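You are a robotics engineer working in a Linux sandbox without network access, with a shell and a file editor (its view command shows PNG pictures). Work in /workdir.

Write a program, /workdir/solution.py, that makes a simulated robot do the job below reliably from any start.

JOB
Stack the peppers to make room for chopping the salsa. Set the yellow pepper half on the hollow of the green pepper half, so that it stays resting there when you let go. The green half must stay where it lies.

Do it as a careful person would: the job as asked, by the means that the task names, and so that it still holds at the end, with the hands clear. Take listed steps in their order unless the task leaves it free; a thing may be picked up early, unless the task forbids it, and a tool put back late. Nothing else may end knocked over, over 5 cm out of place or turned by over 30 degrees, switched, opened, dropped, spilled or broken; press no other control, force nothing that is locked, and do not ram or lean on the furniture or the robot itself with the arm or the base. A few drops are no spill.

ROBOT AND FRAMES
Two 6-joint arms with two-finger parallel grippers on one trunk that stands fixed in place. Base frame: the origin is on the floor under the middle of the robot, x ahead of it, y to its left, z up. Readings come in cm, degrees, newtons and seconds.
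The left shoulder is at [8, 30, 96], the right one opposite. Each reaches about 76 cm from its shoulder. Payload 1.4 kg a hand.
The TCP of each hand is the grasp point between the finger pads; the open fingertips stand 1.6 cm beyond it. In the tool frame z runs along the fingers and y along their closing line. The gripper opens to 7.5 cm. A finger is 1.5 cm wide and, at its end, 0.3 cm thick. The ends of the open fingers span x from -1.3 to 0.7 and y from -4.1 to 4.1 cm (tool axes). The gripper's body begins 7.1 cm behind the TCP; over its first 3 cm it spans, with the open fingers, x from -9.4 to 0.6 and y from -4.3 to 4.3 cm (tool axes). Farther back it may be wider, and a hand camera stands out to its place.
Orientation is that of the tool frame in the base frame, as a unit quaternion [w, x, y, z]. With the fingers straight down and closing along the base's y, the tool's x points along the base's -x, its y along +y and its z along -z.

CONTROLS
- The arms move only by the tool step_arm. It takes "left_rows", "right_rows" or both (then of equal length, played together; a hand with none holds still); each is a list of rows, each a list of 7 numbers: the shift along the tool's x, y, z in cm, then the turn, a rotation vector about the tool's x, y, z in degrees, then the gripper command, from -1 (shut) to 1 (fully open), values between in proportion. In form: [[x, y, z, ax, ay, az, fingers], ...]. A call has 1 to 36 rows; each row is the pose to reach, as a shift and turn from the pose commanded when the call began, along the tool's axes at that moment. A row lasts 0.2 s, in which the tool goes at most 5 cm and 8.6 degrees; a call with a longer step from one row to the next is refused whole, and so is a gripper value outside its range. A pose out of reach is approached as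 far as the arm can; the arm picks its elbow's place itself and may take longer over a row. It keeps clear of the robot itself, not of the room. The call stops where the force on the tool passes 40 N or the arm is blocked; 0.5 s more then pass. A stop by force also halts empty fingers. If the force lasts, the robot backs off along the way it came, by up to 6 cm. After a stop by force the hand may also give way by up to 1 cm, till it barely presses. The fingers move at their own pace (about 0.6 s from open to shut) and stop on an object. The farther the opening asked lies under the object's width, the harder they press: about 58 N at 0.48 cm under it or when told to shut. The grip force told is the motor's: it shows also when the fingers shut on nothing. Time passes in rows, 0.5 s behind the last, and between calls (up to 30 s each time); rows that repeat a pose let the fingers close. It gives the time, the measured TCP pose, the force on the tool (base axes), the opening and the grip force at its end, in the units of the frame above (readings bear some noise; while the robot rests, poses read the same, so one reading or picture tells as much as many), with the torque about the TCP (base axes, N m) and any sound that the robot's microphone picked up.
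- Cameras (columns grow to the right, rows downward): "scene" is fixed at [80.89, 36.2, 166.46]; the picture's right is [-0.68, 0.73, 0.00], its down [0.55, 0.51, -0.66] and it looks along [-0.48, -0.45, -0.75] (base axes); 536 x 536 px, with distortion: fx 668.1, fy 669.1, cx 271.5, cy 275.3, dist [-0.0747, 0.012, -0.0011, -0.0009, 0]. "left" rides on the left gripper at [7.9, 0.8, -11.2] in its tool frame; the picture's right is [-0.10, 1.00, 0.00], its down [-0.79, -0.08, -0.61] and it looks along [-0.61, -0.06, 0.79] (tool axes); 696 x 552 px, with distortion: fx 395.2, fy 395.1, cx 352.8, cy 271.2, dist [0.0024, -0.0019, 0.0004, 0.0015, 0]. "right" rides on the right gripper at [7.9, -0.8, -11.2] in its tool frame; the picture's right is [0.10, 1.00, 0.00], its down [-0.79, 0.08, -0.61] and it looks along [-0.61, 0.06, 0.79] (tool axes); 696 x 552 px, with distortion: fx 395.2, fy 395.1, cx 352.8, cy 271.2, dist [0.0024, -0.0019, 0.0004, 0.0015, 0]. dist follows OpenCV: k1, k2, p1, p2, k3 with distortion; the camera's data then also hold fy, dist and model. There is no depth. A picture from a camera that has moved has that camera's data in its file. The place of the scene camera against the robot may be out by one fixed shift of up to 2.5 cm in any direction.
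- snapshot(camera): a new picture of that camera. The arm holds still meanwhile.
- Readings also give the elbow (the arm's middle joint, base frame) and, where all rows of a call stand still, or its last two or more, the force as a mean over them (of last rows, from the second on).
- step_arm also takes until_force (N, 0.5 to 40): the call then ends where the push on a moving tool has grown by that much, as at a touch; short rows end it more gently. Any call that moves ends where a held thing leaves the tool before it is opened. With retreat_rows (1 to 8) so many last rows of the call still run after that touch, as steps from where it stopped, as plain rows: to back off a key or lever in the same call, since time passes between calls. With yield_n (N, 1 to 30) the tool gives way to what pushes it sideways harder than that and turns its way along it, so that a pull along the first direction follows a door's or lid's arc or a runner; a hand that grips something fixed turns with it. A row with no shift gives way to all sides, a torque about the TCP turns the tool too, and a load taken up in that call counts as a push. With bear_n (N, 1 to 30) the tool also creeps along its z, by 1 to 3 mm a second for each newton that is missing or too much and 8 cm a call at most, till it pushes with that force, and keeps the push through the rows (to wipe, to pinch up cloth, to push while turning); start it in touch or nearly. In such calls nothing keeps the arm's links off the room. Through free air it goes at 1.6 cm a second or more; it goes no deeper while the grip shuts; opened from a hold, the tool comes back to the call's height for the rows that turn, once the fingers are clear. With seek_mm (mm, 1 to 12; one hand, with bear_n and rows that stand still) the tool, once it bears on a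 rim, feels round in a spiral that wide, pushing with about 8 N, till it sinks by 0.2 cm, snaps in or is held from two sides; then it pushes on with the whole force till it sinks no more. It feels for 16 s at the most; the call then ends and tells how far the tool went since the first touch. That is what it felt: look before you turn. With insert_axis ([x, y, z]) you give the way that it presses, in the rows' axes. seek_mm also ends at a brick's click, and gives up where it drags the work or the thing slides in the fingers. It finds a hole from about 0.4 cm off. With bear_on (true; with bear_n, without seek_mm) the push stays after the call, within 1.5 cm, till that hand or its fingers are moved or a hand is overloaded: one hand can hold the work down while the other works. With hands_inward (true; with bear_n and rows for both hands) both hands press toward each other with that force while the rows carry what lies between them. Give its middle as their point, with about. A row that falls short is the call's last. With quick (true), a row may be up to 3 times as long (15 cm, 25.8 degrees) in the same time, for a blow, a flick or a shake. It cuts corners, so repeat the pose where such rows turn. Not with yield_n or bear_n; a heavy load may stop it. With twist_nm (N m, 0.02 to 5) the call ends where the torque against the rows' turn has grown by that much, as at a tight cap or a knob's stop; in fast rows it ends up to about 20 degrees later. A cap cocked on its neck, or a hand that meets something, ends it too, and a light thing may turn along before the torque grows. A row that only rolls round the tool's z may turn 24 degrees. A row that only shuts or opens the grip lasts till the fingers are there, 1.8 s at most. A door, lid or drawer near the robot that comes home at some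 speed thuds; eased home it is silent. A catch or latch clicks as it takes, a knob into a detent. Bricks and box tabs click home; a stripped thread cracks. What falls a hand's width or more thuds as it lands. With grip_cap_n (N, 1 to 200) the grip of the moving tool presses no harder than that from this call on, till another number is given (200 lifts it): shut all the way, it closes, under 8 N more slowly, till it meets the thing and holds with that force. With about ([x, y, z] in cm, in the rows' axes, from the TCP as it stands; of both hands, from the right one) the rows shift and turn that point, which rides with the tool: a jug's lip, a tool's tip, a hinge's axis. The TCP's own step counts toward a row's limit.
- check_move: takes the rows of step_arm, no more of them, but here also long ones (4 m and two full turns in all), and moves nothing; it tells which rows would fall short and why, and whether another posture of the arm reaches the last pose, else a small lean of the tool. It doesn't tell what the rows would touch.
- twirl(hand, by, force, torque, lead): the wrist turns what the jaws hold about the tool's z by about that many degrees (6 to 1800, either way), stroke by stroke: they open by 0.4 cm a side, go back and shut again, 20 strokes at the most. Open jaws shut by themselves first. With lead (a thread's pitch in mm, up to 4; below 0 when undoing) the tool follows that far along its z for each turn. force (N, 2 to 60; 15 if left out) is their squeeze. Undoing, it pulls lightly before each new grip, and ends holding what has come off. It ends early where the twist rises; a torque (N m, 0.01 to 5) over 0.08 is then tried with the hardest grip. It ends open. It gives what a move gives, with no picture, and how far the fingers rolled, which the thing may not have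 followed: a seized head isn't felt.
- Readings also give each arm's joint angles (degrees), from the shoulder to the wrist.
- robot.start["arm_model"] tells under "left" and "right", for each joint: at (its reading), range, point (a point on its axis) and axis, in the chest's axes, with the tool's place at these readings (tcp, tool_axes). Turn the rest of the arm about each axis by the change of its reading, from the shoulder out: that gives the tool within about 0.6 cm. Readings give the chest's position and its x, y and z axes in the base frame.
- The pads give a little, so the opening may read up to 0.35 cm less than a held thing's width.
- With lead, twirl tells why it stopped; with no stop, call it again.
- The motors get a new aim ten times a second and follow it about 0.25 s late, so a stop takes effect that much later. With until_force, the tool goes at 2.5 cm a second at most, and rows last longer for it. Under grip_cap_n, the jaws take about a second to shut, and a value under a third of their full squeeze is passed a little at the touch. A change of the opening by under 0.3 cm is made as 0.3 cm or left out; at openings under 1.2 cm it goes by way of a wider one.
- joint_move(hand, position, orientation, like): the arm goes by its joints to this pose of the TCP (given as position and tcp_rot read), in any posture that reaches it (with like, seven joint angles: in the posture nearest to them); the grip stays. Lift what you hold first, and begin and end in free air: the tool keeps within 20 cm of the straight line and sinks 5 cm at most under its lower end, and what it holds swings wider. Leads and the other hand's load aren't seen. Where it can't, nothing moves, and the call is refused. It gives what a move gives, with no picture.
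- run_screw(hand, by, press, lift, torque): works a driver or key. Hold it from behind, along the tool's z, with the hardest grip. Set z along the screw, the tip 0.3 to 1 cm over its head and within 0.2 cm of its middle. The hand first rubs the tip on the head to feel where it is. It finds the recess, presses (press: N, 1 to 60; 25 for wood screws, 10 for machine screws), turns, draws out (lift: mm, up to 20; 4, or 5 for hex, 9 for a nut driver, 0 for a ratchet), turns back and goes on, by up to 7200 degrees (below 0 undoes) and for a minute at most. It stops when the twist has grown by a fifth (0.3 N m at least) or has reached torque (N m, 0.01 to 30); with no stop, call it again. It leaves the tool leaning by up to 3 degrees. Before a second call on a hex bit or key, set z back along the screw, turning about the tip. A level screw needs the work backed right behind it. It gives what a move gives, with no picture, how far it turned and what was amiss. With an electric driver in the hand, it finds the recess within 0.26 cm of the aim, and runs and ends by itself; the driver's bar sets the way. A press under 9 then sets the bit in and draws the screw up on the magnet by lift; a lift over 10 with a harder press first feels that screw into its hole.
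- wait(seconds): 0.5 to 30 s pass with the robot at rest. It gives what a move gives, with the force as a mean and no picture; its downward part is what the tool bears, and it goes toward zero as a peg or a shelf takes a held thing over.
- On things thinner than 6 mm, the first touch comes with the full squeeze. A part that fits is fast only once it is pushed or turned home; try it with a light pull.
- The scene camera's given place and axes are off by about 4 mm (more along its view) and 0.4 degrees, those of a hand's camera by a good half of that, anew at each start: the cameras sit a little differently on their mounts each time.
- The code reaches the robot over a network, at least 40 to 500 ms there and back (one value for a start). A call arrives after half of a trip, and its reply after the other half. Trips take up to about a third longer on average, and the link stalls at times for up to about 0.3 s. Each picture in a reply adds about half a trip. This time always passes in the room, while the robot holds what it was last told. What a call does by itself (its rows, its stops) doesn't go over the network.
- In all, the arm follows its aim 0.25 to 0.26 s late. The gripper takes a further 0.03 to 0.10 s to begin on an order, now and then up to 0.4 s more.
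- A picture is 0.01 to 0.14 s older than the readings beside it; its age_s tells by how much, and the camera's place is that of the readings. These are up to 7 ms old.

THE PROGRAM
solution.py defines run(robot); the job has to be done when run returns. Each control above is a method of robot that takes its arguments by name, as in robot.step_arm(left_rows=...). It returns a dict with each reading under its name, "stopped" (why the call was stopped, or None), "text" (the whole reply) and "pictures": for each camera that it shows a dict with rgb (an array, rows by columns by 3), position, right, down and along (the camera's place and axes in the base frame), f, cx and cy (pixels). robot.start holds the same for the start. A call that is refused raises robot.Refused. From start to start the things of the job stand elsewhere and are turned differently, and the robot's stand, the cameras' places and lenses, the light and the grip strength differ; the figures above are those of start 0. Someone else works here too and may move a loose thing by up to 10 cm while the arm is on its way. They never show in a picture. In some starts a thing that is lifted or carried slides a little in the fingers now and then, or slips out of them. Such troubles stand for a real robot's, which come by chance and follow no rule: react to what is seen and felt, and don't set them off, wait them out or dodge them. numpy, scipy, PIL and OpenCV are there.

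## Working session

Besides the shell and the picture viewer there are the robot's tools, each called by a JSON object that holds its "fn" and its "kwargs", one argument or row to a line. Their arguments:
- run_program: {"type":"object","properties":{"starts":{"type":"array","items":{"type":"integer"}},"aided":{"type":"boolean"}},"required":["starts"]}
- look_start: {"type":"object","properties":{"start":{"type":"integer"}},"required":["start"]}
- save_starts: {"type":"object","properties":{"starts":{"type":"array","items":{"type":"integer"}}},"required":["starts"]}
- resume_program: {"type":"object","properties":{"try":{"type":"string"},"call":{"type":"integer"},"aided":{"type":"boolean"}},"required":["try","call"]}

Start 0 reads:
time_s: 0.0
left_position: [30.65, 29.96, 103.32]
left_tcp_rot: [0.003, 0.001, 1.0, -0.003]
left_ft_force: [-0.2, 0.5, -0.7]
left_moment: [-0.01, -0.01, -0.01]
left_finger_gap: 7.5
left_gripper_force: 0.0
left_joint angles: [-0.1, 4.8, 0.0, 87.4, 87.6, 89.7, -0.2]
left_elbow: [10.21, 30.01, 122.29]
right_position: [23.7, -46.35, 103.48]
right_tcp_rot: [0.001, 0.001, 1.0, -0.006]
right_ft_force: [0.3, -0.4, 0.1]
right_moment: [-0.01, 0.01, -0.03]
right_finger_gap: 7.5
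right_gripper_force: 0.1
right_joint angles: [-36.2, 1.3, 0.0, 90.8, 87.5, 90.5, -36.1]
right_elbow: [8.09, -31.5, 122.39]
chest position: [-0.0, 0.0, 95.99]
chest axes: [[1.0, 0.0, 0.0], [0.0, 1.0, 0.0], [0.0, 0.0, 1.0]]
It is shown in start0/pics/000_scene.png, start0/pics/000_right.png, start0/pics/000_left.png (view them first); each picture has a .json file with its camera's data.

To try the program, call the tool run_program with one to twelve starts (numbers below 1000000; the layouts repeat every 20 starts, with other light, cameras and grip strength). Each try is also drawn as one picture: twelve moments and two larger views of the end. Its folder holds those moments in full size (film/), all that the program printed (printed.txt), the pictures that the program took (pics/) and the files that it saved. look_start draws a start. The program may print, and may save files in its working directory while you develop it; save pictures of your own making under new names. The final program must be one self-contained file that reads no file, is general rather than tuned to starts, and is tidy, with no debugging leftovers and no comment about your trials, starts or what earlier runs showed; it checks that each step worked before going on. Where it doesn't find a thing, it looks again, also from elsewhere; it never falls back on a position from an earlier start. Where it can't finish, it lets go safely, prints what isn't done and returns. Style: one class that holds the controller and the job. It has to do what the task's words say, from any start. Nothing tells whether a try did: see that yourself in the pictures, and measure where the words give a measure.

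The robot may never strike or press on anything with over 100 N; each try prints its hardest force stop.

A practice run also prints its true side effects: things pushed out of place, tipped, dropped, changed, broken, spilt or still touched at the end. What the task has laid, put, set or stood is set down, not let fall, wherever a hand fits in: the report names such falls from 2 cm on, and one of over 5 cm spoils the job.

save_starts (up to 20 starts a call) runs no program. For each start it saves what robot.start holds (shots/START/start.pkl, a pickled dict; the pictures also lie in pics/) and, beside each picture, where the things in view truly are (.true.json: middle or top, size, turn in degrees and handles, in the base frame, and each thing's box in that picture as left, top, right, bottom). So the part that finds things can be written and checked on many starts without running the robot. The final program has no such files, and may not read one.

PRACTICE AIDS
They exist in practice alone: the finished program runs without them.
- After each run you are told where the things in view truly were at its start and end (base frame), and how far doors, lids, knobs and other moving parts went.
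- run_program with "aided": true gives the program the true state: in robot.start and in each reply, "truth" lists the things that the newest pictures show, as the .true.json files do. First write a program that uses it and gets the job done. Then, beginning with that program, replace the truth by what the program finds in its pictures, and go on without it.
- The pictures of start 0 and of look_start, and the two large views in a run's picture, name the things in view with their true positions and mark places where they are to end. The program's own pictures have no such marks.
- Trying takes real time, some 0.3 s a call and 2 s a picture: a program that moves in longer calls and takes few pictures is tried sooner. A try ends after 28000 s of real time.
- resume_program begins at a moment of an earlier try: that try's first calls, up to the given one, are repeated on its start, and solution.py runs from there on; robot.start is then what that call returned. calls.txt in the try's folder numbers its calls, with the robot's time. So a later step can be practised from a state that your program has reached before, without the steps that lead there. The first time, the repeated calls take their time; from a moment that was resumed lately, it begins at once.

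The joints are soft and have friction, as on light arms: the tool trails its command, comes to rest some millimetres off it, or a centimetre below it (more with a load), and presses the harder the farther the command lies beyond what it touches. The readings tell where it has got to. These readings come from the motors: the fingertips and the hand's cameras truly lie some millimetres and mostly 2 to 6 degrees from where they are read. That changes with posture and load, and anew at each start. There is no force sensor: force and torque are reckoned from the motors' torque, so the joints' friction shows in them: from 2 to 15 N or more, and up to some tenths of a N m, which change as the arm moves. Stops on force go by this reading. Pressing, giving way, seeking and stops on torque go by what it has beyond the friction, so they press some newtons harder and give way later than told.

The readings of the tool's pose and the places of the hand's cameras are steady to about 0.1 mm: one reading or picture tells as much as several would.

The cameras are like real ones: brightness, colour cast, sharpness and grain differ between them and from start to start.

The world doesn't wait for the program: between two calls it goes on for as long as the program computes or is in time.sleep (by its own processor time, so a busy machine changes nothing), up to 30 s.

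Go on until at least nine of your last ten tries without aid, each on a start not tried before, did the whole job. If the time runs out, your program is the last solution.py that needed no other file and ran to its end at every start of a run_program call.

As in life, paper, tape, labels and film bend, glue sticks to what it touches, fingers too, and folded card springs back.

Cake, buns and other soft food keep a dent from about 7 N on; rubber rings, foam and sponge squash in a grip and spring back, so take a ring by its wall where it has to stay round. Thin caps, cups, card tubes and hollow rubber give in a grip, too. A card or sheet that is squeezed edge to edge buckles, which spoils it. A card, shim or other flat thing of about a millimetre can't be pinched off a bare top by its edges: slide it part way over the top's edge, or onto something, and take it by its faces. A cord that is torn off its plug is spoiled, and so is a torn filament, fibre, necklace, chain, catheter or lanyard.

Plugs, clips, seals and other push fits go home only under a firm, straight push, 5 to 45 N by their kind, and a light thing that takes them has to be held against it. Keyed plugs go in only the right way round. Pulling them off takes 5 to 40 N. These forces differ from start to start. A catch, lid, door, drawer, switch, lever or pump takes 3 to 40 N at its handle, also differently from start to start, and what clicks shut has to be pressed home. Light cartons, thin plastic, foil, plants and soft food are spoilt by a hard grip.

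```bash
cd /workdir; ls -laR . | head -50; cat start0/pics/*.json; nproc; python3 -c "import numpy, scipy, cv2; print(numpy.__version__, scipy.__version__, cv2.__version__)"
```

```text
.:
total 16
drwxr-xr-x  4 agent agent 4096 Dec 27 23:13 .
drwxr-xr-x 22 root  root  4096 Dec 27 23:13 ..
drwxr-xr-x  2 agent agent 4096 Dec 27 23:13 pics
drwxr-xr-x  3 agent agent 4096 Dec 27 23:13 start0

./pics:
total 8
drwxr-xr-x 2 agent agent 4096 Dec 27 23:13 .
drwxr-xr-x 4 agent agent 4096 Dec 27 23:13 ..

./start0:
total 12
drwxr-xr-x 3 agent agent 4096 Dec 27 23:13 .
drwxr-xr-x 4 agent agent 4096 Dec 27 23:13 ..
drwxr-xr-x 2 agent agent 4096 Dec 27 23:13 pics

./start0/pics:
total 1668
drwxr-xr-x 2 agent agent   4096 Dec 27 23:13 .
drwxr-xr-x 3 agent agent   4096 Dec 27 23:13 ..
-rw-r--r-- 1 agent agent    272 Jan  1  1970 000_left.json
-rw-r--r-- 1 agent agent 595156 Jan  1  1970 000_left.png
-rw-r--r-- 1 agent agent    274 Jan  1  1970 000_right.json
-rw-r--r-- 1 agent agent 532371 Jan  1  1970 000_right.png
-rw-r--r-- 1 agent agent    273 Jan  1  1970 000_scene.json
-rw-r--r-- 1 agent agent 554698 Jan  1  1970 000_scene.png
{"position": [22.62, 30.85, 114.48], "right": [0.1, 0.995, -0.0048], "down": [0.7831, -0.0757, 0.6173], "along": [0.6138, -0.0655, -0.7867], "f": 395.2, "cx": 352.8, "cy": 271.2, "fy": 395.1, "dist": [0.0024, -0.0019, 0.0004, 0.0015, 0], "model": "radial", "age_s": 0.042}{"position": [15.81, -47.01, 114.56], "right": [-0.094, 0.9955, -0.013], "down": [0.7849, 0.0822, 0.6141], "along": [0.6124, 0.0476, -0.7891], "f": 395.2, "cx": 352.8, "cy": 271.2, "fy": 395.1, "dist": [0.0024, -0.0019, 0.0004, 0.0015, 0], "model": "radial", "age_s": 0.034}{"position": [80.89, 36.2, 166.46], "right": [-0.6807, 0.7326, 0.0], "down": [0.5497, 0.5108, -0.661], "along": [-0.4842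, -0.4499, -0.7504], "f": 668.1, "cx": 271.5, "cy": 275.3, "fy": 669.1, "dist": [-0.0747, 0.012, -0.0011, -0.0009, 0], "model": "radial", "age_s": 0.107}2
2.3.5 1.16.1 4.12.0
```

View /workdir/start0/pics/000_scene.png

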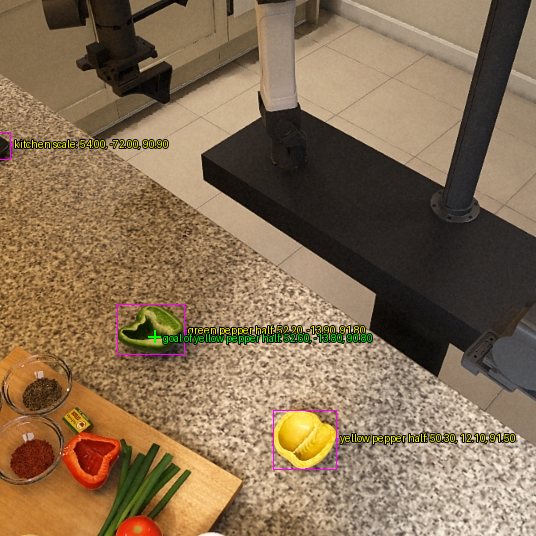

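View /workdir/start0/pics/000_right.png

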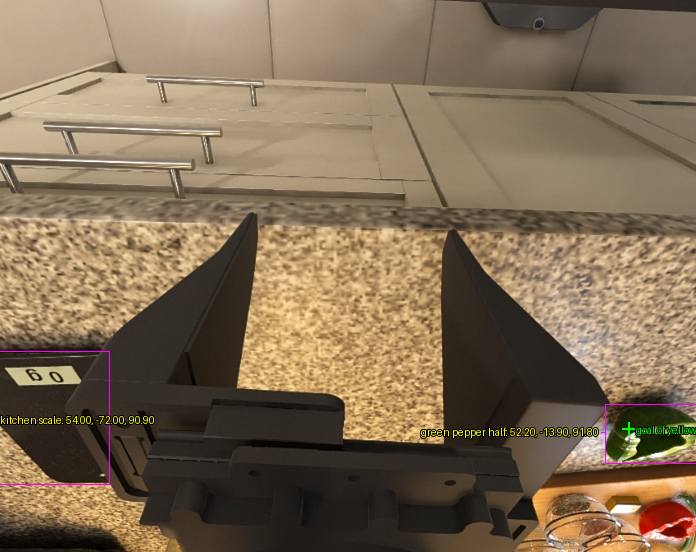

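View /workdir/start0/pics/000_left.png

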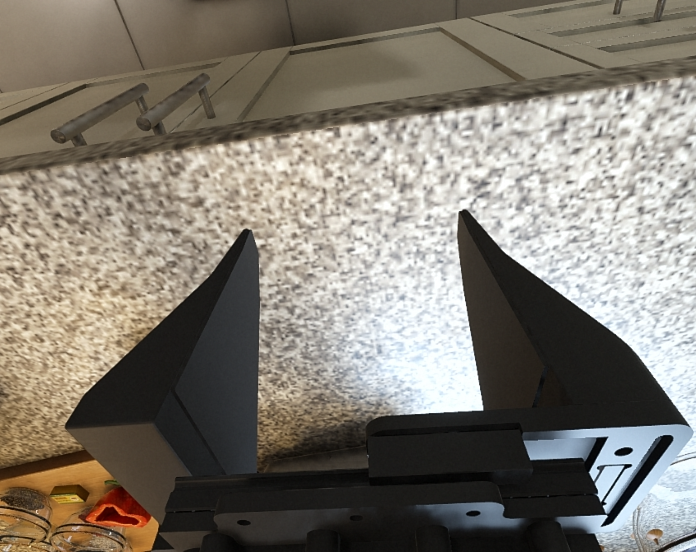

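{"fn": "save_starts", "kwargs": {
  "starts": [0,1,2,3,4,5,6,7,8,9,10,11,12,13,14,15,16,17,18,19]
}}

```text
shots/0: start.pkl, pics/000_scene.true.json, pics/000_right.true.json, pics/000_left.true.json
shots/1: start.pkl, pics/000_scene.true.json, pics/000_right.true.json, pics/000_left.true.json
shots/2: start.pkl, pics/000_scene.true.json, pics/000_right.true.json, pics/000_left.true.json
shots/3: start.pkl, pics/000_scene.true.json, pics/000_right.true.json, pics/000_left.true.json
shots/4: start.pkl, pics/000_scene.true.json, pics/000_right.true.json, pics/000_left.true.json
shots/5: start.pkl, pics/000_scene.true.json, pics/000_right.true.json, pics/000_left.true.json
shots/6: start.pkl, pics/000_scene.true.json, pics/000_right.true.json, pics/000_left.true.json
shots/7: start.pkl, pics/000_scene.true.json, pics/000_right.true.json, pics/000_left.true.json
shots/8: start.pkl, pics/000_scene.true.json, pics/000_right.true.json, pics/000_left.true.json
shots/9: start.pkl, pics/000_scene.true.json, pics/000_right.true.json, pics/000_left.true.json
shots/10: start.pkl, pics/000_scene.true.json, pics/000_right.true.json, pics/000_left.true.json
shots/11: start.pkl, pics/000_scene.true.json, pics/000_right.true.json, pics/000_left.true.json
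shots/12: start.pkl, pics/000_scene.true.json, pics/000_right.true.json, pics/000_left.true.json
shots/13: start.pkl, pics/000_scene.true.json, pics/000_right.true.json, pics/000_left.true.json
shots/14: start.pkl, pics/000_scene.true.json, pics/000_right.true.json, pics/000_left.true.json
shots/15: start.pkl, pics/000_scene.true.json, pics/000_right.true.json, pics/000_left.true.json
shots/16: start.pkl, pics/000_scene.true.json, pics/000_right.true.json, pics/000_left.true.json
shots/17: start.pkl, pics/000_scene.true.json, pics/000_right.true.json, pics/000_left.true.json
shots/18: start.pkl, pics/000_scene.true.json, pics/000_right.true.json, pics/000_left.true.json
shots/19: start.pkl, pics/000_scene.true.json, pics/000_right.true.json, pics/000_left.true.json
```

```bash
cd /workdir; ls -R shots/0; cat shots/0/pics/000_scene.true.json; echo; python3 -c "
import pickle
d=pickle.load(open('shots/0/start.pkl','rb'))
for k,v in d.items():
    if k=='pictures':
        for c,p in v.items():
            print(c,{kk:(vv if kk!='rgb' else vv.shape) for kk,vv in p.items()})
    else: print(k,':',v)
"
python3 -c "
import json
for s in range(20):
    d=json.load(open(f'shots/{s}/pics/000_scene.true.json'))
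    print(s,d)
"
```

```text
shots/0:
pics
start.pkl

shots/0/pics:
000_left.json
000_left.png
000_left.true.json
000_right.json
000_right.png
000_right.true.json
000_scene.json
000_scene.png
000_scene.true.json
{"time_s": 0.0, "things": [{"name": "yellow pepper half", "centre": [50.3, 12.1, 91.5], "size": [6.7, 7.3, 3.1], "yaw": -176.0, "tilt": 0, "foot_top_z": [90.0, 93.1], "box": [273, 410, 336, 469]}, {"name": "green pepper half", "centre": [52.2, -13.9, 91.8], "size": [8.9, 7.0, 3.6], "yaw": -53.0, "tilt": 0, "foot_top_z": [90.0, 93.6], "box": [117, 304, 184, 354]}, {"name": "kitchen scale", "centre": [54.0, -72.0, 90.9], "size": [17.0, 22.0, 1.8], "yaw": -86.0, "tilt": 0, "foot_top_z": [90.0, 91.8], "box": [-7, 132, 10, 159]}]}
stopped : None
text : time_s: 0.0
left_position: [30.65, 29.96, 103.32]
left_tcp_rot: [0.003, 0.001, 1.0, -0.003]
left_ft_force: [-0.2, 0.5, -0.7]
left_moment: [-0.01, -0.01, -0.01]
left_finger_gap: 7.5
left_gripper_force: 0.0
left_joint angles: [-0.1, 4.8, 0.0, 87.4, 87.6, 89.7, -0.2]
left_elbow: [10.21, 30.01, 122.29]
right_position: [23.7, -46.35, 103.48]
right_tcp_rot: [0.001, 0.001, 1.0, -0.006]
right_ft_force: [0.3, -0.4, 0.1]
right_moment: [-0.01, 0.01, -0.03]
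right_finger_gap: 7.5
right_gripper_force: 0.1
right_joint angles: [-36.2, 1.3, 0.0, 90.8, 87.5, 90.5, -36.1]
right_elbow: [8.09, -31.5, 122.39]
chest position: [-0.0, 0.0, 95.99]
chest axes: [[1.0, 0.0, 0.0], [0.0, 1.0, 0.0], [0.0, 0.0, 1.0]]
time_s : 0.0
left_position : [30.65, 29.96, 103.32]
left_tcp_rot : [0.003, 0.001, 1.0, -0.003]
left_ft_force : [-0.2, 0.5, -0.7]
left_moment : [-0.01, -0.01, -0.01]
left_finger_gap : 7.5
left_gripper_force : 0.0
left_joint angles : [-0.1, 4.8, 0.0, 87.4, 87.6, 89.7, -0.2]
left_elbow : [10.21, 30.01, 122.29]
right_position : [23.7, -46.35, 103.48]
right_tcp_rot : [0.001, 0.001, 1.0, -0.006]
right_ft_force : [0.3, -0.4, 0.1]
right_moment : [-0.01, 0.01, -0.03]
right_finger_gap : 7.5
right_gripper_force : 0.1
right_joint angles : [-36.2, 1.3, 0.0, 90.8, 87.5, 90.5, -36.1]
right_elbow : [8.09, -31.5, 122.39]
chest position : [-0.0, 0.0, 95.99]
chest axes : [[1.0, 0.0, 0.0], [0.0, 1.0, 0.0], [0.0, 0.0, 1.0]]
scene {'position': array([ 80.89,  36.2 , 166.46]), 'right': array([-0.6807,  0.7326,  0.    ]), 'down': array([ 0.5497,  0.5108, -0.661 ]), 'along': array([-0.4842, -0.4499, -0.7504]), 'f': 668.1, 'cx': 271.5, 'cy': 275.3, 'fy': 669.1, 'dist': array([-0.0747,  0.012 , -0.0011, -0.0009,  0.    ]), 'model': 'radial', 'age_s': 0.107, 'rgb': (536, 536, 3)}
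right {'position': array([ 15.81, -47.01, 114.56]), 'right': array([-0.094 ,  0.9955, -0.013 ]), 'down': array([0.7849, 0.0822, 0.6141]), 'along': array([ 0.6124,  0.0476, -0.7891]), 'f': 395.2, 'cx': 352.8, 'cy': 271.2, 'fy': 395.1, 'dist': array([ 0.0024, -0.0019,  0.0004,  0.0015,  0.    ]), 'model': 'radial', 'age_s': 0.034, 'rgb': (552, 696, 3)}
left {'position': array([ 22.62,  30.85, 114.48]), 'right': array([ 0.1   ,  0.995 , -0.0048]), 'down': array([ 0.7831, -0.0757,  0.6173]), 'along': array([ 0.6138, -0.0655, -0.7867]), 'f': 395.2, 'cx': 352.8, 'cy': 271.2, 'fy': 395.1, 'dist': array([ 0.0024, -0.0019,  0.0004,  0.0015,  0.    ]), 'model': 'radial', 'age_s': 0.042, 'rgb': (552, 696, 3)}
arm_model : {'left': {'at': [-0.08, 4.81, 0.0, 87.37, 87.55, 89.74, -0.18], 'range': [[-148.0, 173.0], [-88.0, 118.0], [0.0, 0.0], [2.0, 175.0], [-88.0, 88.0], [2.0, 178.0], [-118.0, 118.0]], 'point': [[6.0, 30.0, -4.09], [8.0, 30.0, 0.0], [8.0, 30.0, 0.0], [10.21, 30.0, 26.31], [34.93, 30.04, 31.37], [38.91, 30.05, 23.99], [34.98, 30.03, 20.44]], 'axis': [[0.0, 0.0, -1.0], [-0.0015, 1.0, 0.0], [0.0, 0.0, 0.0], [-0.0015, 1.0, 0.0], [-0.0015, 1.0, 0.0], [1.0, 0.0015, 0.0046], [-0.0046, 0.0046, 1.0]], 'slides': [False, False, False, False, False, False, False], 'tcp': [30.64, 29.97, 7.32], 'tool_axes': [[-1.0, 0.0016, -0.0046], [0.0016, 1.0, -0.0046], [0.0046, -0.0046, -1.0]]}, 'right': {'at': [-36.21, 1.31, 0.0, 90.75, 87.45, 90.46, -36.08], 'range': [[-148.0, 173.0], [-88.0, 118.0], [0.0, 0.0], [2.0, 175.0], [-88.0, 88.0], [2.0, 178.0], [-118.0, 118.0]], 'point': [[6.0, -30.0, -4.09], [7.62, -31.18, 0.0], [7.62, -31.18, 0.0], [8.1, -31.54, 26.39], [28.03, -46.13, 31.51], [31.27, -48.5, 24.14], [28.09, -46.21, 20.58]], 'axis': [[0.0, 0.0, 1.0], [0.5908, 0.8068, 0.0], [0.0, 0.0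, 0.0], [0.5908, 0.8068, 0.0], [0.5908, 0.8068, 0.0], [-0.8068, 0.5908, -0.0085], [0.0021, -0.0115, -0.9999]], 'slides': [False, False, False, False, False, False, False], 'tcp': [23.71, -46.35, 7.47], 'tool_axes': [[-1.0, 0.0024, -0.0021], [0.0024, 0.9999, -0.0115], [0.0021, -0.0115, -0.9999]]}}
0 {'time_s': 0.0, 'things': [{'name': 'yellow pepper half', 'centre': [50.3, 12.1, 91.5], 'size': [6.7, 7.3, 3.1], 'yaw': -176.0, 'tilt': 0, 'foot_top_z': [90.0, 93.1], 'box': [273, 410, 336, 469]}, {'name': 'green pepper half', 'centre': [52.2, -13.9, 91.8], 'size': [8.9, 7.0, 3.6], 'yaw': -53.0, 'tilt': 0, 'foot_top_z': [90.0, 93.6], 'box': [117, 304, 184, 354]}, {'name': 'kitchen scale', 'centre': [54.0, -72.0, 90.9], 'size': [17.0, 22.0, 1.8], 'yaw': -86.0, 'tilt': 0, 'foot_top_z': [90.0, 91.8], 'box': [-7, 132, 10, 159]}]}
1 {'time_s': 0.0, 'things': [{'name': 'yellow pepper half', 'centre': [53.6, 23.0, 91.5], 'size': [6.7, 7.3, 3.1], 'yaw': 10.0, 'tilt': 0, 'foot_top_z': [90.0, 93.1], 'box': [248, 392, 297, 433]}, {'name': 'green pepper half', 'centre': [45.3, -3.7, 91.8], 'size': [8.9, 7.0, 3.6], 'yaw': -73.0, 'tilt': 0, 'foot_top_z': [90.0, 93.6], 'box': [168, 289, 215, 325]}, {'name': 'kitchen scale tare button', 'centre': [45.8, -73.1, 91.9], 'handles': [[45.8, -73.1, 92.1]], 'moves': 'slides', 'axis': [0.0, 0.0, -1.0], 'now': -0.0, 'shut_open': [0.0, 0.2]}, {'name': 'kitchen scale', 'centre': [54.0, -67.0, 90.9], 'size': [17.0, 22.0, 1.8], 'yaw': -86.0, 'tilt': 0, 'foot_top_z': [90.0, 91.8], 'box': [-7, 170, 33, 217]}]}
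2 {'time_s': 0.0, 'things': [{'name': 'yellow pepper half', 'centre': [59.3, 23.6, 91.5], 'size': [6.7, 7.3, 3.1], 'yaw': -118.0, 'tilt': 0, 'foot_top_z': [90.0, 93.1], 'box': [280, 200, 313, 227]}, {'name': 'green pepper half', 'centre': [57.1, 0.5, 91.8], 'size': [8.9, 7.0, 3.6], 'yaw': 46.0, 'tilt': 0, 'foot_top_z': [90.0, 93.6], 'box': [329, 261, 368, 298]}, {'name': 'left middle cupboard door', 'centre': [39.9, 32.2, 50.5], 'handles': [[35.2, 13.5, 73.7]], 'moves': 'turns', 'axis': [0.0, 0.0, -1.0], 'pivot': [39.0, 54.6, 50.4], 'now': 0.0, 'shut_open': [0.0, 108.0], 'box': [164, 232, 251, 485]}, {'name': 'right middle cupboard door', 'centre': [39.9, -12.6, 50.5], 'handles': [[35.2, 6.2, 73.7]], 'moves': 'turns', 'axis': [0.0, 0.0, 1.0], 'pivot': [39.0, -35.0, 50.4], 'now': 0.0, 'shut_open': [0.0, 108.0], 'box': [247, 386, 372, 554]}, {'name': 'teaspoon', 'centre': [51.0, 70.0, 90.7], 'size': [14.0, 2.9, 1.4], 'yaw': -82.0, 'tilt': 0, 'foot_top_z': [90.0, 91.4], 'handles': [[50.7, 71.9, 90.7]], 'box': [162, 120, 192, 141]}]}
3 {'time_s': 0.0, 'things': [{'name': 'yellow pepper half', 'centre': [67.0, 7.4, 91.5], 'size': [6.7, 7.3, 3.1], 'yaw': -58.0, 'tilt': 0, 'foot_top_z': [90.0, 93.1], 'box': [132, 257, 178, 295]}, {'name': 'green pepper half', 'centre': [54.4, -10.9, 91.8], 'size': [8.9, 7.0, 3.6], 'yaw': -76.0, 'tilt': 0, 'foot_top_z': [90.0, 93.6], 'box': [253, 208, 295, 248]}, {'name': 'teaspoon', 'centre': [61.0, 55.0, 90.7], 'size': [14.0, 2.9, 1.4], 'yaw': -82.0, 'tilt': 0, 'foot_top_z': [90.0, 91.4], 'handles': [[60.7, 56.9, 90.7]], 'box': [-4, 525, 6, 550]}, {'name': 'right middle cupboard door', 'centre': [49.9, -27.6, 50.5], 'handles': [[45.2, -8.8, 73.7]], 'moves': 'turns', 'axis': [0.0, 0.0, 1.0], 'pivot': [49.0, -50.0, 50.4], 'now': 0.0, 'shut_open':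 [0.0, 108.0], 'box': [283, 205, 360, 459]}, {'name': 'left middle cupboard door', 'centre': [49.9, 17.2, 50.5], 'handles': [[45.2, -1.5, 73.7]], 'moves': 'turns', 'axis': [0.0, 0.0, -1.0], 'pivot': [49.0, 39.6, 50.4], 'now': 0.0, 'shut_open': [0.0, 108.0], 'box': [160, 393, 285, 555]}, {'name': 'stock cube', 'centre': [82.9, -24.4, 92.3], 'size': [3.3, 2.4, 1.1], 'yaw': -90.0, 'tilt': 0, 'foot_top_z': [91.8, 92.9], 'box': [166, 143, 185, 158]}, {'name': 'pepper bowl', 'centre': [83.7, -30.8, 93.7], 'size': [8.7, 8.7, 3.8], 'yaw': -90.0, 'tilt': 0, 'foot_top_z': [91.8, 95.6], 'box': [166, 111, 207, 143]}]}
4 {'time_s': 0.0, 'things': [{'name': 'yellow pepper half', 'centre': [53.6, 27.6, 91.5], 'size': [6.7, 7.3, 3.1], 'yaw': 70.0, 'tilt': 0, 'foot_top_z': [90.0, 93.1], 'box': [325, 390, 383, 448]}, {'name': 'green pepper half', 'centre': [51.4, 4.4, 91.8], 'size': [8.9, 7.0, 3.6], 'yaw': -120.0, 'tilt': 0, 'foot_top_z': [90.0, 93.6], 'box': [147, 342, 208, 398]}, {'name': 'kitchen scale tare button', 'centre': [45.8, -73.1, 91.9], 'handles': [[45.8, -73.1, 92.1]], 'moves': 'slides', 'axis': [0.0, 0.0, -1.0], 'now': -0.0, 'shut_open': [0.0, 0.2]}, {'name': 'kitchen scale', 'centre': [54.0, -67.0, 90.9], 'size': [17.0, 22.0, 1.8], 'yaw': -86.0, 'tilt': 0, 'foot_top_z': [90.0, 91.8]}, {'name': 'top pan unit pan drawer', 'centre': [54.6, -65.4, 77.0], 'handles': [[30.2, -65.4, 78.8]], 'moves': 'slides', 'axis': [-1.0, 0.0, 0.0], 'now': 0.0, 'shut_open': [0.0, 47.5]}]}
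5 {'time_s': 0.0, 'things': [{'name': 'yellow pepper half', 'centre': [49.9, 24.7, 91.5], 'size': [6.7, 7.3, 3.1], 'yaw': -53.0, 'tilt': 0, 'foot_top_z': [90.0, 93.1], 'box': [366, 415, 434, 475]}, {'name': 'green pepper half', 'centre': [42.4, -13.4, 91.8], 'size': [8.9, 7.0, 3.6], 'yaw': -24.0, 'tilt': 0, 'foot_top_z': [90.0, 93.6], 'box': [114, 302, 169, 349]}, {'name': 'kitchen scale', 'centre': [54.0, -72.0, 90.9], 'size': [17.0, 22.0, 1.8], 'yaw': -86.0, 'tilt': 0, 'foot_top_z': [90.0, 91.8]}]}
6 {'time_s': 0.0, 'things': [{'name': 'yellow pepper half', 'centre': [42.1, 14.8, 91.5], 'size': [6.7, 7.3, 3.1], 'yaw': -91.0, 'tilt': 0, 'foot_top_z': [90.0, 93.1], 'box': [252, 185, 285, 214]}, {'name': 'green pepper half', 'centre': [50.8, -10.8, 91.8], 'size': [8.9, 7.0, 3.6], 'yaw': -83.0, 'tilt': 0, 'foot_top_z': [90.0, 93.6], 'box': [353, 241, 393, 276]}, {'name': 'kitchen scale', 'centre': [54.0, -72.0, 90.9], 'size': [17.0, 22.0, 1.8], 'yaw': -86.0, 'tilt': 0, 'foot_top_z': [90.0, 91.8]}]}
7 {'time_s': 0.0, 'things': [{'name': 'yellow pepper half', 'centre': [50.8, 6.8, 91.5], 'size': [6.7, 7.3, 3.1], 'yaw': 162.0, 'tilt': 0, 'foot_top_z': [90.0, 93.1], 'box': [172, 377, 231, 433]}, {'name': 'green pepper half', 'centre': [48.7, -7.5, 91.8], 'size': [8.9, 7.0, 3.6], 'yaw': 12.0, 'tilt': 0, 'foot_top_z': [90.0, 93.6], 'box': [151, 300, 207, 349]}, {'name': 'kitchen scale tare button', 'centre': [45.8, -83.1, 91.9], 'handles': [[45.8, -83.1, 92.1]], 'moves': 'slides', 'axis': [0.0, 0.0, -1.0], 'now': -0.0, 'shut_open': [0.0, 0.2], 'box': [64, 97, 73, 101]}, {'name': 'pastry brush', 'centre': [54.0, 67.0, 90.6], 'size': [20.6, 3.6, 1.1], 'yaw': -75.0, 'tilt': 0, 'foot_top_z': [90.0, 91.1], 'handles': [[53.0, 70.7, 90.5]]}, {'name': 'kitchen scale', 'centre': [54.0, -77.0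, 90.9], 'size': [17.0, 22.0, 1.8], 'yaw': -86.0, 'tilt': 0, 'foot_top_z': [90.0, 91.8], 'box': [-7, 94, 98, 152]}]}
8 {'time_s': 0.0, 'things': [{'name': 'yellow pepper half', 'centre': [42.6, 5.7, 91.5], 'size': [6.7, 7.3, 3.1], 'yaw': -174.0, 'tilt': 0, 'foot_top_z': [90.0, 93.1], 'box': [230, 376, 292, 426]}, {'name': 'green pepper half', 'centre': [44.0, -7.8, 91.8], 'size': [8.9, 7.0, 3.6], 'yaw': 171.0, 'tilt': 0, 'foot_top_z': [90.0, 93.6], 'box': [112, 379, 177, 443]}, {'name': 'kitchen scale', 'centre': [54.0, -72.0, 90.9], 'size': [17.0, 22.0, 1.8], 'yaw': -86.0, 'tilt': 0, 'foot_top_z': [90.0, 91.8]}]}
9 {'time_s': 0.0, 'things': [{'name': 'yellow pepper half', 'centre': [52.5, 27.4, 91.5], 'size': [6.7, 7.3, 3.1], 'yaw': -78.0, 'tilt': 0, 'foot_top_z': [90.0, 93.1], 'box': [341, 418, 396, 477]}, {'name': 'green pepper half', 'centre': [43.8, 1.3, 91.8], 'size': [8.9, 7.0, 3.6], 'yaw': -97.0, 'tilt': 0, 'foot_top_z': [90.0, 93.6], 'box': [155, 314, 220, 368]}, {'name': 'kitchen scale tare button', 'centre': [45.8, -73.1, 91.9], 'handles': [[45.8, -73.1, 92.1]], 'moves': 'slides', 'axis': [0.0, 0.0, -1.0], 'now': -0.0, 'shut_open': [0.0, 0.2]}, {'name': 'kitchen scale', 'centre': [54.0, -67.0, 90.9], 'size': [17.0, 22.0, 1.8], 'yaw': -86.0, 'tilt': 0, 'foot_top_z': [90.0, 91.8]}, {'name': 'top pan unit pan drawer', 'centre': [54.6, -65.4, 77.0], 'handles': [[30.2, -65.4, 78.8]], 'moves': 'slides', 'axis': [-1.0, 0.0, 0.0], 'now': 0.0, 'shut_open': [0.0, 47.5]}]}
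10 {'time_s': 0.0, 'things': [{'name': 'yellow pepper half', 'centre': [49.0, 8.3, 91.5], 'size': [6.7, 7.3, 3.1], 'yaw': 105.0, 'tilt': 0, 'foot_top_z': [90.0, 93.1], 'box': [360, 282, 409, 317]}, {'name': 'green pepper half', 'centre': [47.8, -17.4, 91.8], 'size': [8.9, 7.0, 3.6], 'yaw': -148.0, 'tilt': 0, 'foot_top_z': [90.0, 93.6], 'box': [317, 390, 384, 444]}, {'name': 'kitchen scale', 'centre': [54.0, -72.0, 90.9], 'size': [17.0, 22.0, 1.8], 'yaw': -86.0, 'tilt': 0, 'foot_top_z': [90.0, 91.8]}, {'name': 'teaspoon', 'centre': [46.0, 70.0, 90.7], 'size': [14.0, 2.9, 1.4], 'yaw': -82.0, 'tilt': 0, 'foot_top_z': [90.0, 91.4], 'handles': [[45.7, 71.9, 90.7]], 'box': [397, 136, 410, 159]}]}
11 {'time_s': 0.0, 'things': [{'name': 'yellow pepper half', 'centre': [38.6, 9.4, 91.5], 'size': [6.7, 7.3, 3.1], 'yaw': 156.0, 'tilt': 0, 'foot_top_z': [90.0, 93.1], 'box': [143, 323, 199, 375]}, {'name': 'green pepper half', 'centre': [40.7, -2.1, 91.8], 'size': [8.9, 7.0, 3.6], 'yaw': 58.0, 'tilt': 0, 'foot_top_z': [90.0, 93.6], 'box': [174, 257, 226, 304]}, {'name': 'kitchen scale tare button', 'centre': [45.8, -78.1, 91.9], 'handles': [[45.8, -78.1, 92.1]], 'moves': 'slides', 'axis': [0.0, 0.0, -1.0], 'now': -0.0, 'shut_open': [0.0, 0.2], 'box': [339, 7, 348, 13]}, {'name': 'kitchen scale', 'centre': [54.0, -72.0, 90.9], 'size': [17.0, 22.0, 1.8], 'yaw': -86.0, 'tilt': 0, 'foot_top_z': [90.0, 91.8], 'box': [238, -6, 354, 48]}]}
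12 {'time_s': 0.0, 'things': [{'name': 'yellow pepper half', 'centre': [57.4, 0.7, 91.5], 'size': [6.7, 7.3, 3.1], 'yaw': 103.0, 'tilt': 0, 'foot_top_z': [90.0, 93.1], 'box': [338, 212, 381, 249]}, {'name': 'green pepper half', 'centre': [46.4, -3.3, 91.8], 'size': [8.9, 7.0, 3.6], 'yaw': 71.0, 'tilt': 0, 'foot_top_z': [90.0, 93.6], 'box': [298, 249, 340, 293]}, {'name': 'teaspoon', 'centre': [51.0, 65.0, 90.7], 'size': [14.0, 2.9, 1.4], 'yaw': -82.0, 'tilt': 0, 'foot_top_z': [90.0, 91.4], 'handles': [[50.7, 66.9, 90.7]], 'box': [176, 74, 192, 84]}, {'name': 'left middle cupboard door', 'centre': [39.9, 27.2, 50.5], 'handles': [[35.2, 8.5, 73.7]], 'moves': 'turns', 'axis': [0.0, 0.0, -1.0], 'pivot': [39.0, 49.7, 50.4], 'now': 0.0, 'shut_open': [0.0, 108.0], 'box': [163, 183, 261, 441]}, {'name': 'right middle cupboard door', 'centre': [39.9, -17.6, 50.5], 'handles': [[35.2, 1.2, 73.7]], 'moves': 'turns', 'axis': [0.0, 0.0, 1.0], 'pivot': [39.0, -40.0, 50.4], 'now': 0.0, 'shut_open': [0.0, 108.0], 'box': [244, 313, 408, 555]}, {'name': 'pepper bowl', 'centre': [73.7, -20.8, 93.7], 'size': [8.7, 8.7, 3.8], 'yaw': -90.0, 'tilt': 0, 'foot_top_z': [91.8, 95.6], 'box': [496, 244, 551, 292]}, {'name': 'stock cube', 'centre': [72.9, -14.4, 92.3], 'size': [3.3, 2.4, 1.1], 'yaw': -90.0, 'tilt': 0, 'foot_top_z': [91.8, 92.9], 'box': [475, 243, 498, 264]}]}
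13 {'time_s': 0.0, 'things': [{'name': 'yellow pepper half', 'centre': [52.8, 4.8, 91.5], 'size': [6.7, 7.3, 3.1], 'yaw': -145.0, 'tilt': 0, 'foot_top_z': [90.0, 93.1], 'box': [378, 300, 436, 348]}, {'name': 'green pepper half', 'centre': [47.3, -10.7, 91.8], 'size': [8.9, 7.0, 3.6], 'yaw': 147.0, 'tilt': 0, 'foot_top_z': [90.0, 93.6], 'box': [295, 374, 363, 434]}, {'name': 'teaspoon', 'centre': [51.0, 65.0, 90.7], 'size': [14.0, 2.9, 1.4], 'yaw': -82.0, 'tilt': 0, 'foot_top_z': [90.0, 91.4], 'handles': [[50.7, 66.9, 90.7]], 'box': [453, 100, 469, 132]}, {'name': 'left middle cupboard door', 'centre': [39.9, 27.2, 50.5], 'handles': [[35.2, 8.5, 73.7]], 'moves': 'turns', 'axis': [0.0, 0.0, -1.0], 'pivot': [39.0, 49.7, 50.4], 'now': 0.0, 'shut_open': [0.0, 108.0]}, {'name': 'right middle cupboard door', 'centre': [39.9, -17.6, 50.5], 'handles': [[35.2, 1.2, 73.7]], 'moves': 'turns', 'axis': [0.0, 0.0, 1.0], 'pivot': [39.0, -40.0, 50.4], 'now': 0.0, 'shut_open': [0.0, 108.0]}, {'name': 'pepper bowl', 'centre': [73.7, -20.8, 93.7], 'size': [8.7, 8.7, 3.8], 'yaw': -90.0, 'tilt': 0, 'foot_top_z': [91.8, 95.6], 'box': [523, 500, 547, 551]}]}
14 {'time_s': 0.0, 'things': [{'name': 'yellow pepper half', 'centre': [51.2, 9.0, 91.5], 'size': [6.7, 7.3, 3.1], 'yaw': -146.0, 'tilt': 0, 'foot_top_z': [90.0, 93.1], 'box': [338, 264, 386, 301]}, {'name': 'green pepper half', 'centre': [45.3, -18.6, 91.8], 'size': [8.9, 7.0, 3.6], 'yaw': -85.0, 'tilt': 0, 'foot_top_z': [90.0, 93.6], 'box': [331, 400, 385, 461]}, {'name': 'teaspoon', 'centre': [46.0, 65.0, 90.7], 'size': [14.0, 2.9, 1.4], 'yaw': -82.0, 'tilt': 0, 'foot_top_z': [90.0, 91.4], 'handles': [[45.7, 66.9, 90.7]], 'box': [284, 99, 305, 128]}, {'name': 'pastry brush', 'centre': [54.0, 67.0, 90.6], 'size': [20.6, 3.6, 1.1], 'yaw':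 -75.0, 'tilt': 0, 'foot_top_z': [90.0, 91.1], 'handles': [[53.0, 70.7, 90.5]], 'box': [307, 85, 354, 133]}, {'name': 'kitchen scale', 'centre': [54.0, -77.0, 90.9], 'size': [17.0, 22.0, 1.8], 'yaw': -86.0, 'tilt': 0, 'foot_top_z': [90.0, 91.8]}]}
15 {'time_s': 0.0, 'things': [{'name': 'yellow pepper half', 'centre': [36.3, 13.4, 91.5], 'size': [6.7, 7.3, 3.1], 'yaw': 177.0, 'tilt': 0, 'foot_top_z': [90.0, 93.1], 'box': [300, 268, 344, 308]}, {'name': 'green pepper half', 'centre': [40.2, -8.6, 91.8], 'size': [8.9, 7.0, 3.6], 'yaw': -73.0, 'tilt': 0, 'foot_top_z': [90.0, 93.6], 'box': [325, 377, 378, 435]}, {'name': 'kitchen scale', 'centre': [54.0, -72.0, 90.9], 'size': [17.0, 22.0, 1.8], 'yaw': -86.0, 'tilt': 0, 'foot_top_z': [90.0, 91.8]}, {'name': 'teaspoon', 'centre': [46.0, 70.0, 90.7], 'size': [14.0, 2.9, 1.4], 'yaw': -82.0, 'tilt': 0, 'foot_top_z': [90.0, 91.4], 'handles': [[45.7, 71.9, 90.7]], 'box': [361, 94, 379, 126]}]}
16 {'time_s': 0.0, 'things': [{'name': 'yellow pepper half', 'centre': [51.1, 10.7, 91.5], 'size': [6.7, 7.3, 3.1], 'yaw': 75.0, 'tilt': 0, 'foot_top_z': [90.0, 93.1], 'box': [299, 411, 360, 473]}, {'name': 'green pepper half', 'centre': [50.8, -19.3, 91.8], 'size': [8.9, 7.0, 3.6], 'yaw': 94.0, 'tilt': 0, 'foot_top_z': [90.0, 93.6], 'box': [109, 297, 174, 350]}, {'name': 'right middle cupboard door', 'centre': [44.9, -22.6, 50.5], 'handles': [[40.2, -3.8, 73.7]], 'moves': 'turns', 'axis': [0.0, 0.0, 1.0], 'pivot': [44.0, -45.0, 50.4], 'now': 0.0, 'shut_open': [0.0, 108.0]}, {'name': 'left middle cupboard door', 'centre': [44.9, 22.2, 50.5], 'handles': [[40.2, 3.5, 73.7]], 'moves': 'turns', 'axis': [0.0, 0.0, -1.0], 'pivot': [44.0, 44.7, 50.4], 'now': 0.0, 'shut_open': [0.0, 108.0]}]}
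17 {'time_s': 0.0, 'things': [{'name': 'yellow pepper half', 'centre': [57.8, 15.0, 91.5], 'size': [6.7, 7.3, 3.1], 'yaw': 69.0, 'tilt': 0, 'foot_top_z': [90.0, 93.1], 'box': [277, 191, 313, 220]}, {'name': 'green pepper half', 'centre': [49.7, -11.1, 91.8], 'size': [8.9, 7.0, 3.6], 'yaw': 130.0, 'tilt': 0, 'foot_top_z': [90.0, 93.6], 'box': [313, 292, 366, 333]}, {'name': 'left middle cupboard door', 'centre': [44.9, 32.2, 50.5], 'handles': [[40.2, 13.5, 73.7]], 'moves': 'turns', 'axis': [0.0, 0.0, -1.0], 'pivot': [44.0, 54.6, 50.4], 'now': 0.0, 'shut_open': [0.0, 108.0], 'box': [174, 213, 257, 382]}, {'name': 'right middle cupboard door', 'centre': [44.9, -12.6, 50.5], 'handles': [[40.2, 6.2, 73.7]], 'moves': 'turns', 'axis': [0.0, 0.0, 1.0], 'pivot': [44.0, -35.0, 50.4], 'now': 0.0, 'shut_open': [0.0, 108.0], 'box': [242, 298, 388, 538]}]}
18 {'time_s': 0.0, 'things': [{'name': 'yellow pepper half', 'centre': [63.2, 7.2, 91.5], 'size': [6.7, 7.3, 3.1], 'yaw': -56.0, 'tilt': 0, 'foot_top_z': [90.0, 93.1], 'box': [174, 278, 204, 303]}, {'name': 'green pepper half', 'centre': [50.2, -21.4, 91.8], 'size': [8.9, 7.0, 3.6], 'yaw': -145.0, 'tilt': 0, 'foot_top_z': [90.0, 93.6], 'box': [261, 216, 292, 238]}, {'name': 'teaspoon', 'centre': [61.0, 55.0, 90.7], 'size': [14.0, 2.9, 1.4], 'yaw': -82.0, 'tilt': 0, 'foot_top_z': [90.0, 91.4], 'handles': [[60.7, 56.9, 90.7]], 'box': [90, 432, 120, 495]}, {'name': 'pastry brush', 'centre': [69.0, 57.0, 90.6], 'size': [20.6, 3.6, 1.1], 'yaw': -75.0, 'tilt': 0, 'foot_top_z': [90.0, 91.1], 'handles': [[68.0, 60.7, 90.5]], 'box': [47, 414, 88, 510]}, {'name': 'left middle cupboard door', 'centre': [49.9, 17.2, 50.5], 'handles': [[45.2, -1.5, 73.7]], 'moves': 'turns', 'axis': [0.0, 0.0, -1.0], 'pivot': [49.0, 39.6, 50.4], 'now': 0.0, 'shut_open':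 [0.0, 108.0], 'box': [194, 337, 273, 550]}, {'name': 'right middle cupboard door', 'centre': [49.9, -27.6, 50.5], 'handles': [[45.2, -8.8, 73.7]], 'moves': 'turns', 'axis': [0.0, 0.0, 1.0], 'pivot': [49.0, -50.0, 50.4], 'now': 0.0, 'shut_open': [0.0, 108.0], 'box': [262, 217, 310, 426]}]}
19 {'time_s': 0.0, 'things': [{'name': 'yellow pepper half', 'centre': [48.1, 1.3, 91.5], 'size': [6.7, 7.3, 3.1], 'yaw': 58.0, 'tilt': 0, 'foot_top_z': [90.0, 93.1], 'box': [299, 187, 337, 219]}, {'name': 'green pepper half', 'centre': [43.8, -14.6, 91.8], 'size': [8.9, 7.0, 3.6], 'yaw': 164.0, 'tilt': 0, 'foot_top_z': [90.0, 93.6], 'box': [334, 253, 379, 292]}, {'name': 'teaspoon', 'centre': [46.0, 65.0, 90.7], 'size': [14.0, 2.9, 1.4], 'yaw': -82.0, 'tilt': 0, 'foot_top_z': [90.0, 91.4], 'handles': [[45.7, 66.9, 90.7]], 'box': [133, 32, 144, 40]}, {'name': 'pastry brush', 'centre': [54.0, 67.0, 90.6], 'size': [20.6, 3.6, 1.1], 'yaw': -75.0, 'tilt': 0, 'foot_top_z': [90.0, 91.1], 'handles': [[53.0, 70.7, 90.5]], 'box': [176, 25, 209, 49]}]}
```

```bash
cd /workdir; mkdir -p dev; cat > dev/mont.py <<'E'
import pickle, numpy as np, cv2
from PIL import Image
for part in range(2):
    ims=[]
    for s in range(part*10,part*10+10):
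        d=pickle.load(open(f'shots/{s}/start.pkl','rb'))
        p=d['pictures']['scene']
        im=p['rgb'].copy()
        print(s,im.shape,p['position'],p['f'],p['dist'],d['left_position'],d['right_position'],d['chest position'], d['pictures']['left']['rgb'].shape, d['pictures']['left']['f'])
        im=cv2.resize(im,(480,480))
        cv2.putText(im,str(s),(10,30),0,1,(255,0,0),2)
        ims.append(im)
    ims+= [np.zeros_like(ims[0])]*2
    Image.fromarray(np.vstack([np.hstack(ims[i*4:i*4+4]) for i in range(3)])).save(f'dev/m{part}.png')
E
python3 dev/mont.py
```

```text
0 (536, 536, 3) [ 80.89  36.2  166.46] 668.1 [-0.0747  0.012  -0.0011 -0.0009  0.    ] [30.65, 29.96, 103.32] [23.7, -46.35, 103.48] [-0.0, 0.0, 95.99] (552, 696, 3) 395.2
1 (536, 536, 3) [100.58  65.79 176.8 ] 668.1 [-0.0747  0.012  -0.0011 -0.0009  0.    ] [30.6, 29.99, 103.34] [23.78, -46.4, 103.47] [0.0, 0.01, 96.0] (552, 696, 3) 395.2
2 (536, 536, 3) [ -0.36 -73.42 181.12] 668.1 [-0.0747  0.012  -0.0011 -0.0009  0.    ] [30.36, 30.06, 88.63] [30.61, -29.85, 88.44] [0.01, -0.01, 95.99] (552, 696, 3) 395.2
3 (536, 536, 3) [ 22.97  54.63 155.4 ] 548.8 [-0.0747  0.012  -0.0011 -0.0009  0.    ] [39.84, 30.37, 88.66] [39.83, -30.16, 88.53] [-0.01, -0.0, 95.99] (552, 696, 3) 395.2
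4 (536, 536, 3) [ 90.54  23.01 169.82] 668.1 [-0.0747  0.012  -0.0011 -0.0009  0.    ] [30.54, 29.87, 103.3] [23.81, -46.09, 103.37] [0.01, -0.0, 96.01] (552, 696, 3) 395.2
5 (536, 536, 3) [ 97.7   28.92 149.7 ] 633.1 [-0.0747  0.012  -0.0011 -0.0009  0.    ] [30.61, 30.0, 103.28] [23.7, -46.34, 103.46] [0.01, -0.0, 95.98] (552, 696, 3) 395.2
6 (536, 536, 3) [  3.02 -53.03 167.45] 490.8 [-0.0747  0.012  -0.0011 -0.0009  0.    ] [30.61, 30.24, 103.39] [23.71, -46.35, 103.49] [0.0, 0.01, 96.0] (552, 696, 3) 395.2
7 (536, 536, 3) [ 65.79  54.86 155.68] 668.1 [-0.0747  0.012  -0.0011 -0.0009  0.    ] [30.6, 29.99, 103.31] [23.66, -46.27, 103.44] [-0.02, -0.02, 95.99] (552, 696, 3) 395.2
8 (536, 536, 3) [ 99.91   5.35 151.86] 668.1 [-0.0747  0.012  -0.0011 -0.0009  0.    ] [30.57, 30.05, 103.35] [23.76, -46.38, 103.51] [0.0, 0.01, 95.99] (552, 696, 3) 395.2
9 (536, 536, 3) [ 80.14  22.82 174.65] 668.1 [-0.0747  0.012  -0.0011 -0.0009  0.    ] [30.53, 29.81, 103.29] [23.8, -46.13, 103.37] [-0.01, 0.02, 96.01] (552, 696, 3) 395.2
10 (536, 536, 3) [ 54.45 -75.84 152.17] 668.1 [-0.0747  0.012  -0.0011 -0.0009  0.    ] [30.6, 29.99, 103.34] [23.69, -46.32, 103.48] [-0.01, -0.01, 95.98] (552, 696, 3) 395.2
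11 (536, 536, 3) [  9.37  43.07 166.38] 624.1 [-0.0747  0.012  -0.0011 -0.0009  0.    ] [30.56, 30.24, 103.36] [24.05, -46.32, 103.45] [-0.0, 0.0, 96.0] (552, 696, 3) 395.2
12 (536, 536, 3) [ 12.01 -47.75 160.34] 550.9 [-0.0747  0.012  -0.0011 -0.0009  0.    ] [30.71, 30.02, 88.54] [30.85, -30.06, 88.56] [0.01, -0.0, 96.0] (552, 696, 3) 395.2
13 (536, 536, 3) [ 58.4  -57.43 155.3 ] 668.1 [-0.0747  0.012  -0.0011 -0.0009  0.    ] [30.68, 30.03, 88.48] [30.68, -30.05, 88.45] [-0.0, -0.0, 95.99] (552, 696, 3) 395.2
14 (536, 536, 3) [ 30.27 -67.27 165.65] 668.1 [-0.0747  0.012  -0.0011 -0.0009  0.    ] [30.65, 29.99, 103.32] [23.67, -46.38, 103.44] [0.01, 0.01, 96.0] (552, 696, 3) 395.2
15 (536, 536, 3) [ 32.33 -60.65 168.32] 668.1 [-0.0747  0.012  -0.0011 -0.0009  0.    ] [30.54, 29.79, 103.33] [23.8, -46.14, 103.42] [-0.01, 0.01, 96.01] (552, 696, 3) 395.2
16 (536, 536, 3) [ 80.92  22.84 168.62] 668.1 [-0.0747  0.012  -0.0011 -0.0009  0.    ] [30.67, 30.12, 88.46] [30.57, -29.98, 88.4] [0.01, -0.0, 96.0] (552, 696, 3) 395.2
17 (536, 536, 3) [ 13.7  -43.12 164.71] 496.8 [-0.0747  0.012  -0.0011 -0.0009  0.    ] [30.44, 30.03, 88.58] [30.7, -29.8, 88.46] [-0.02, -0.0, 95.98] (552, 696, 3) 395.2
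18 (536, 536, 3) [  7.29 102.93 215.1 ] 668.1 [-0.0747  0.012  -0.0011 -0.0009  0.    ] [39.69, 30.01, 88.52] [30.76, -30.01, 88.43] [0.01, 0.0, 95.99] (552, 696, 3) 395.2
19 (536, 536, 3) [  4.98 -45.85 173.1 ] 530.7 [-0.0747  0.012  -0.0011 -0.0009  0.    ] [30.64, 30.14, 103.35] [23.92, -46.53, 103.48] [-0.01, 0.02, 95.99] (552, 696, 3) 395.2
```

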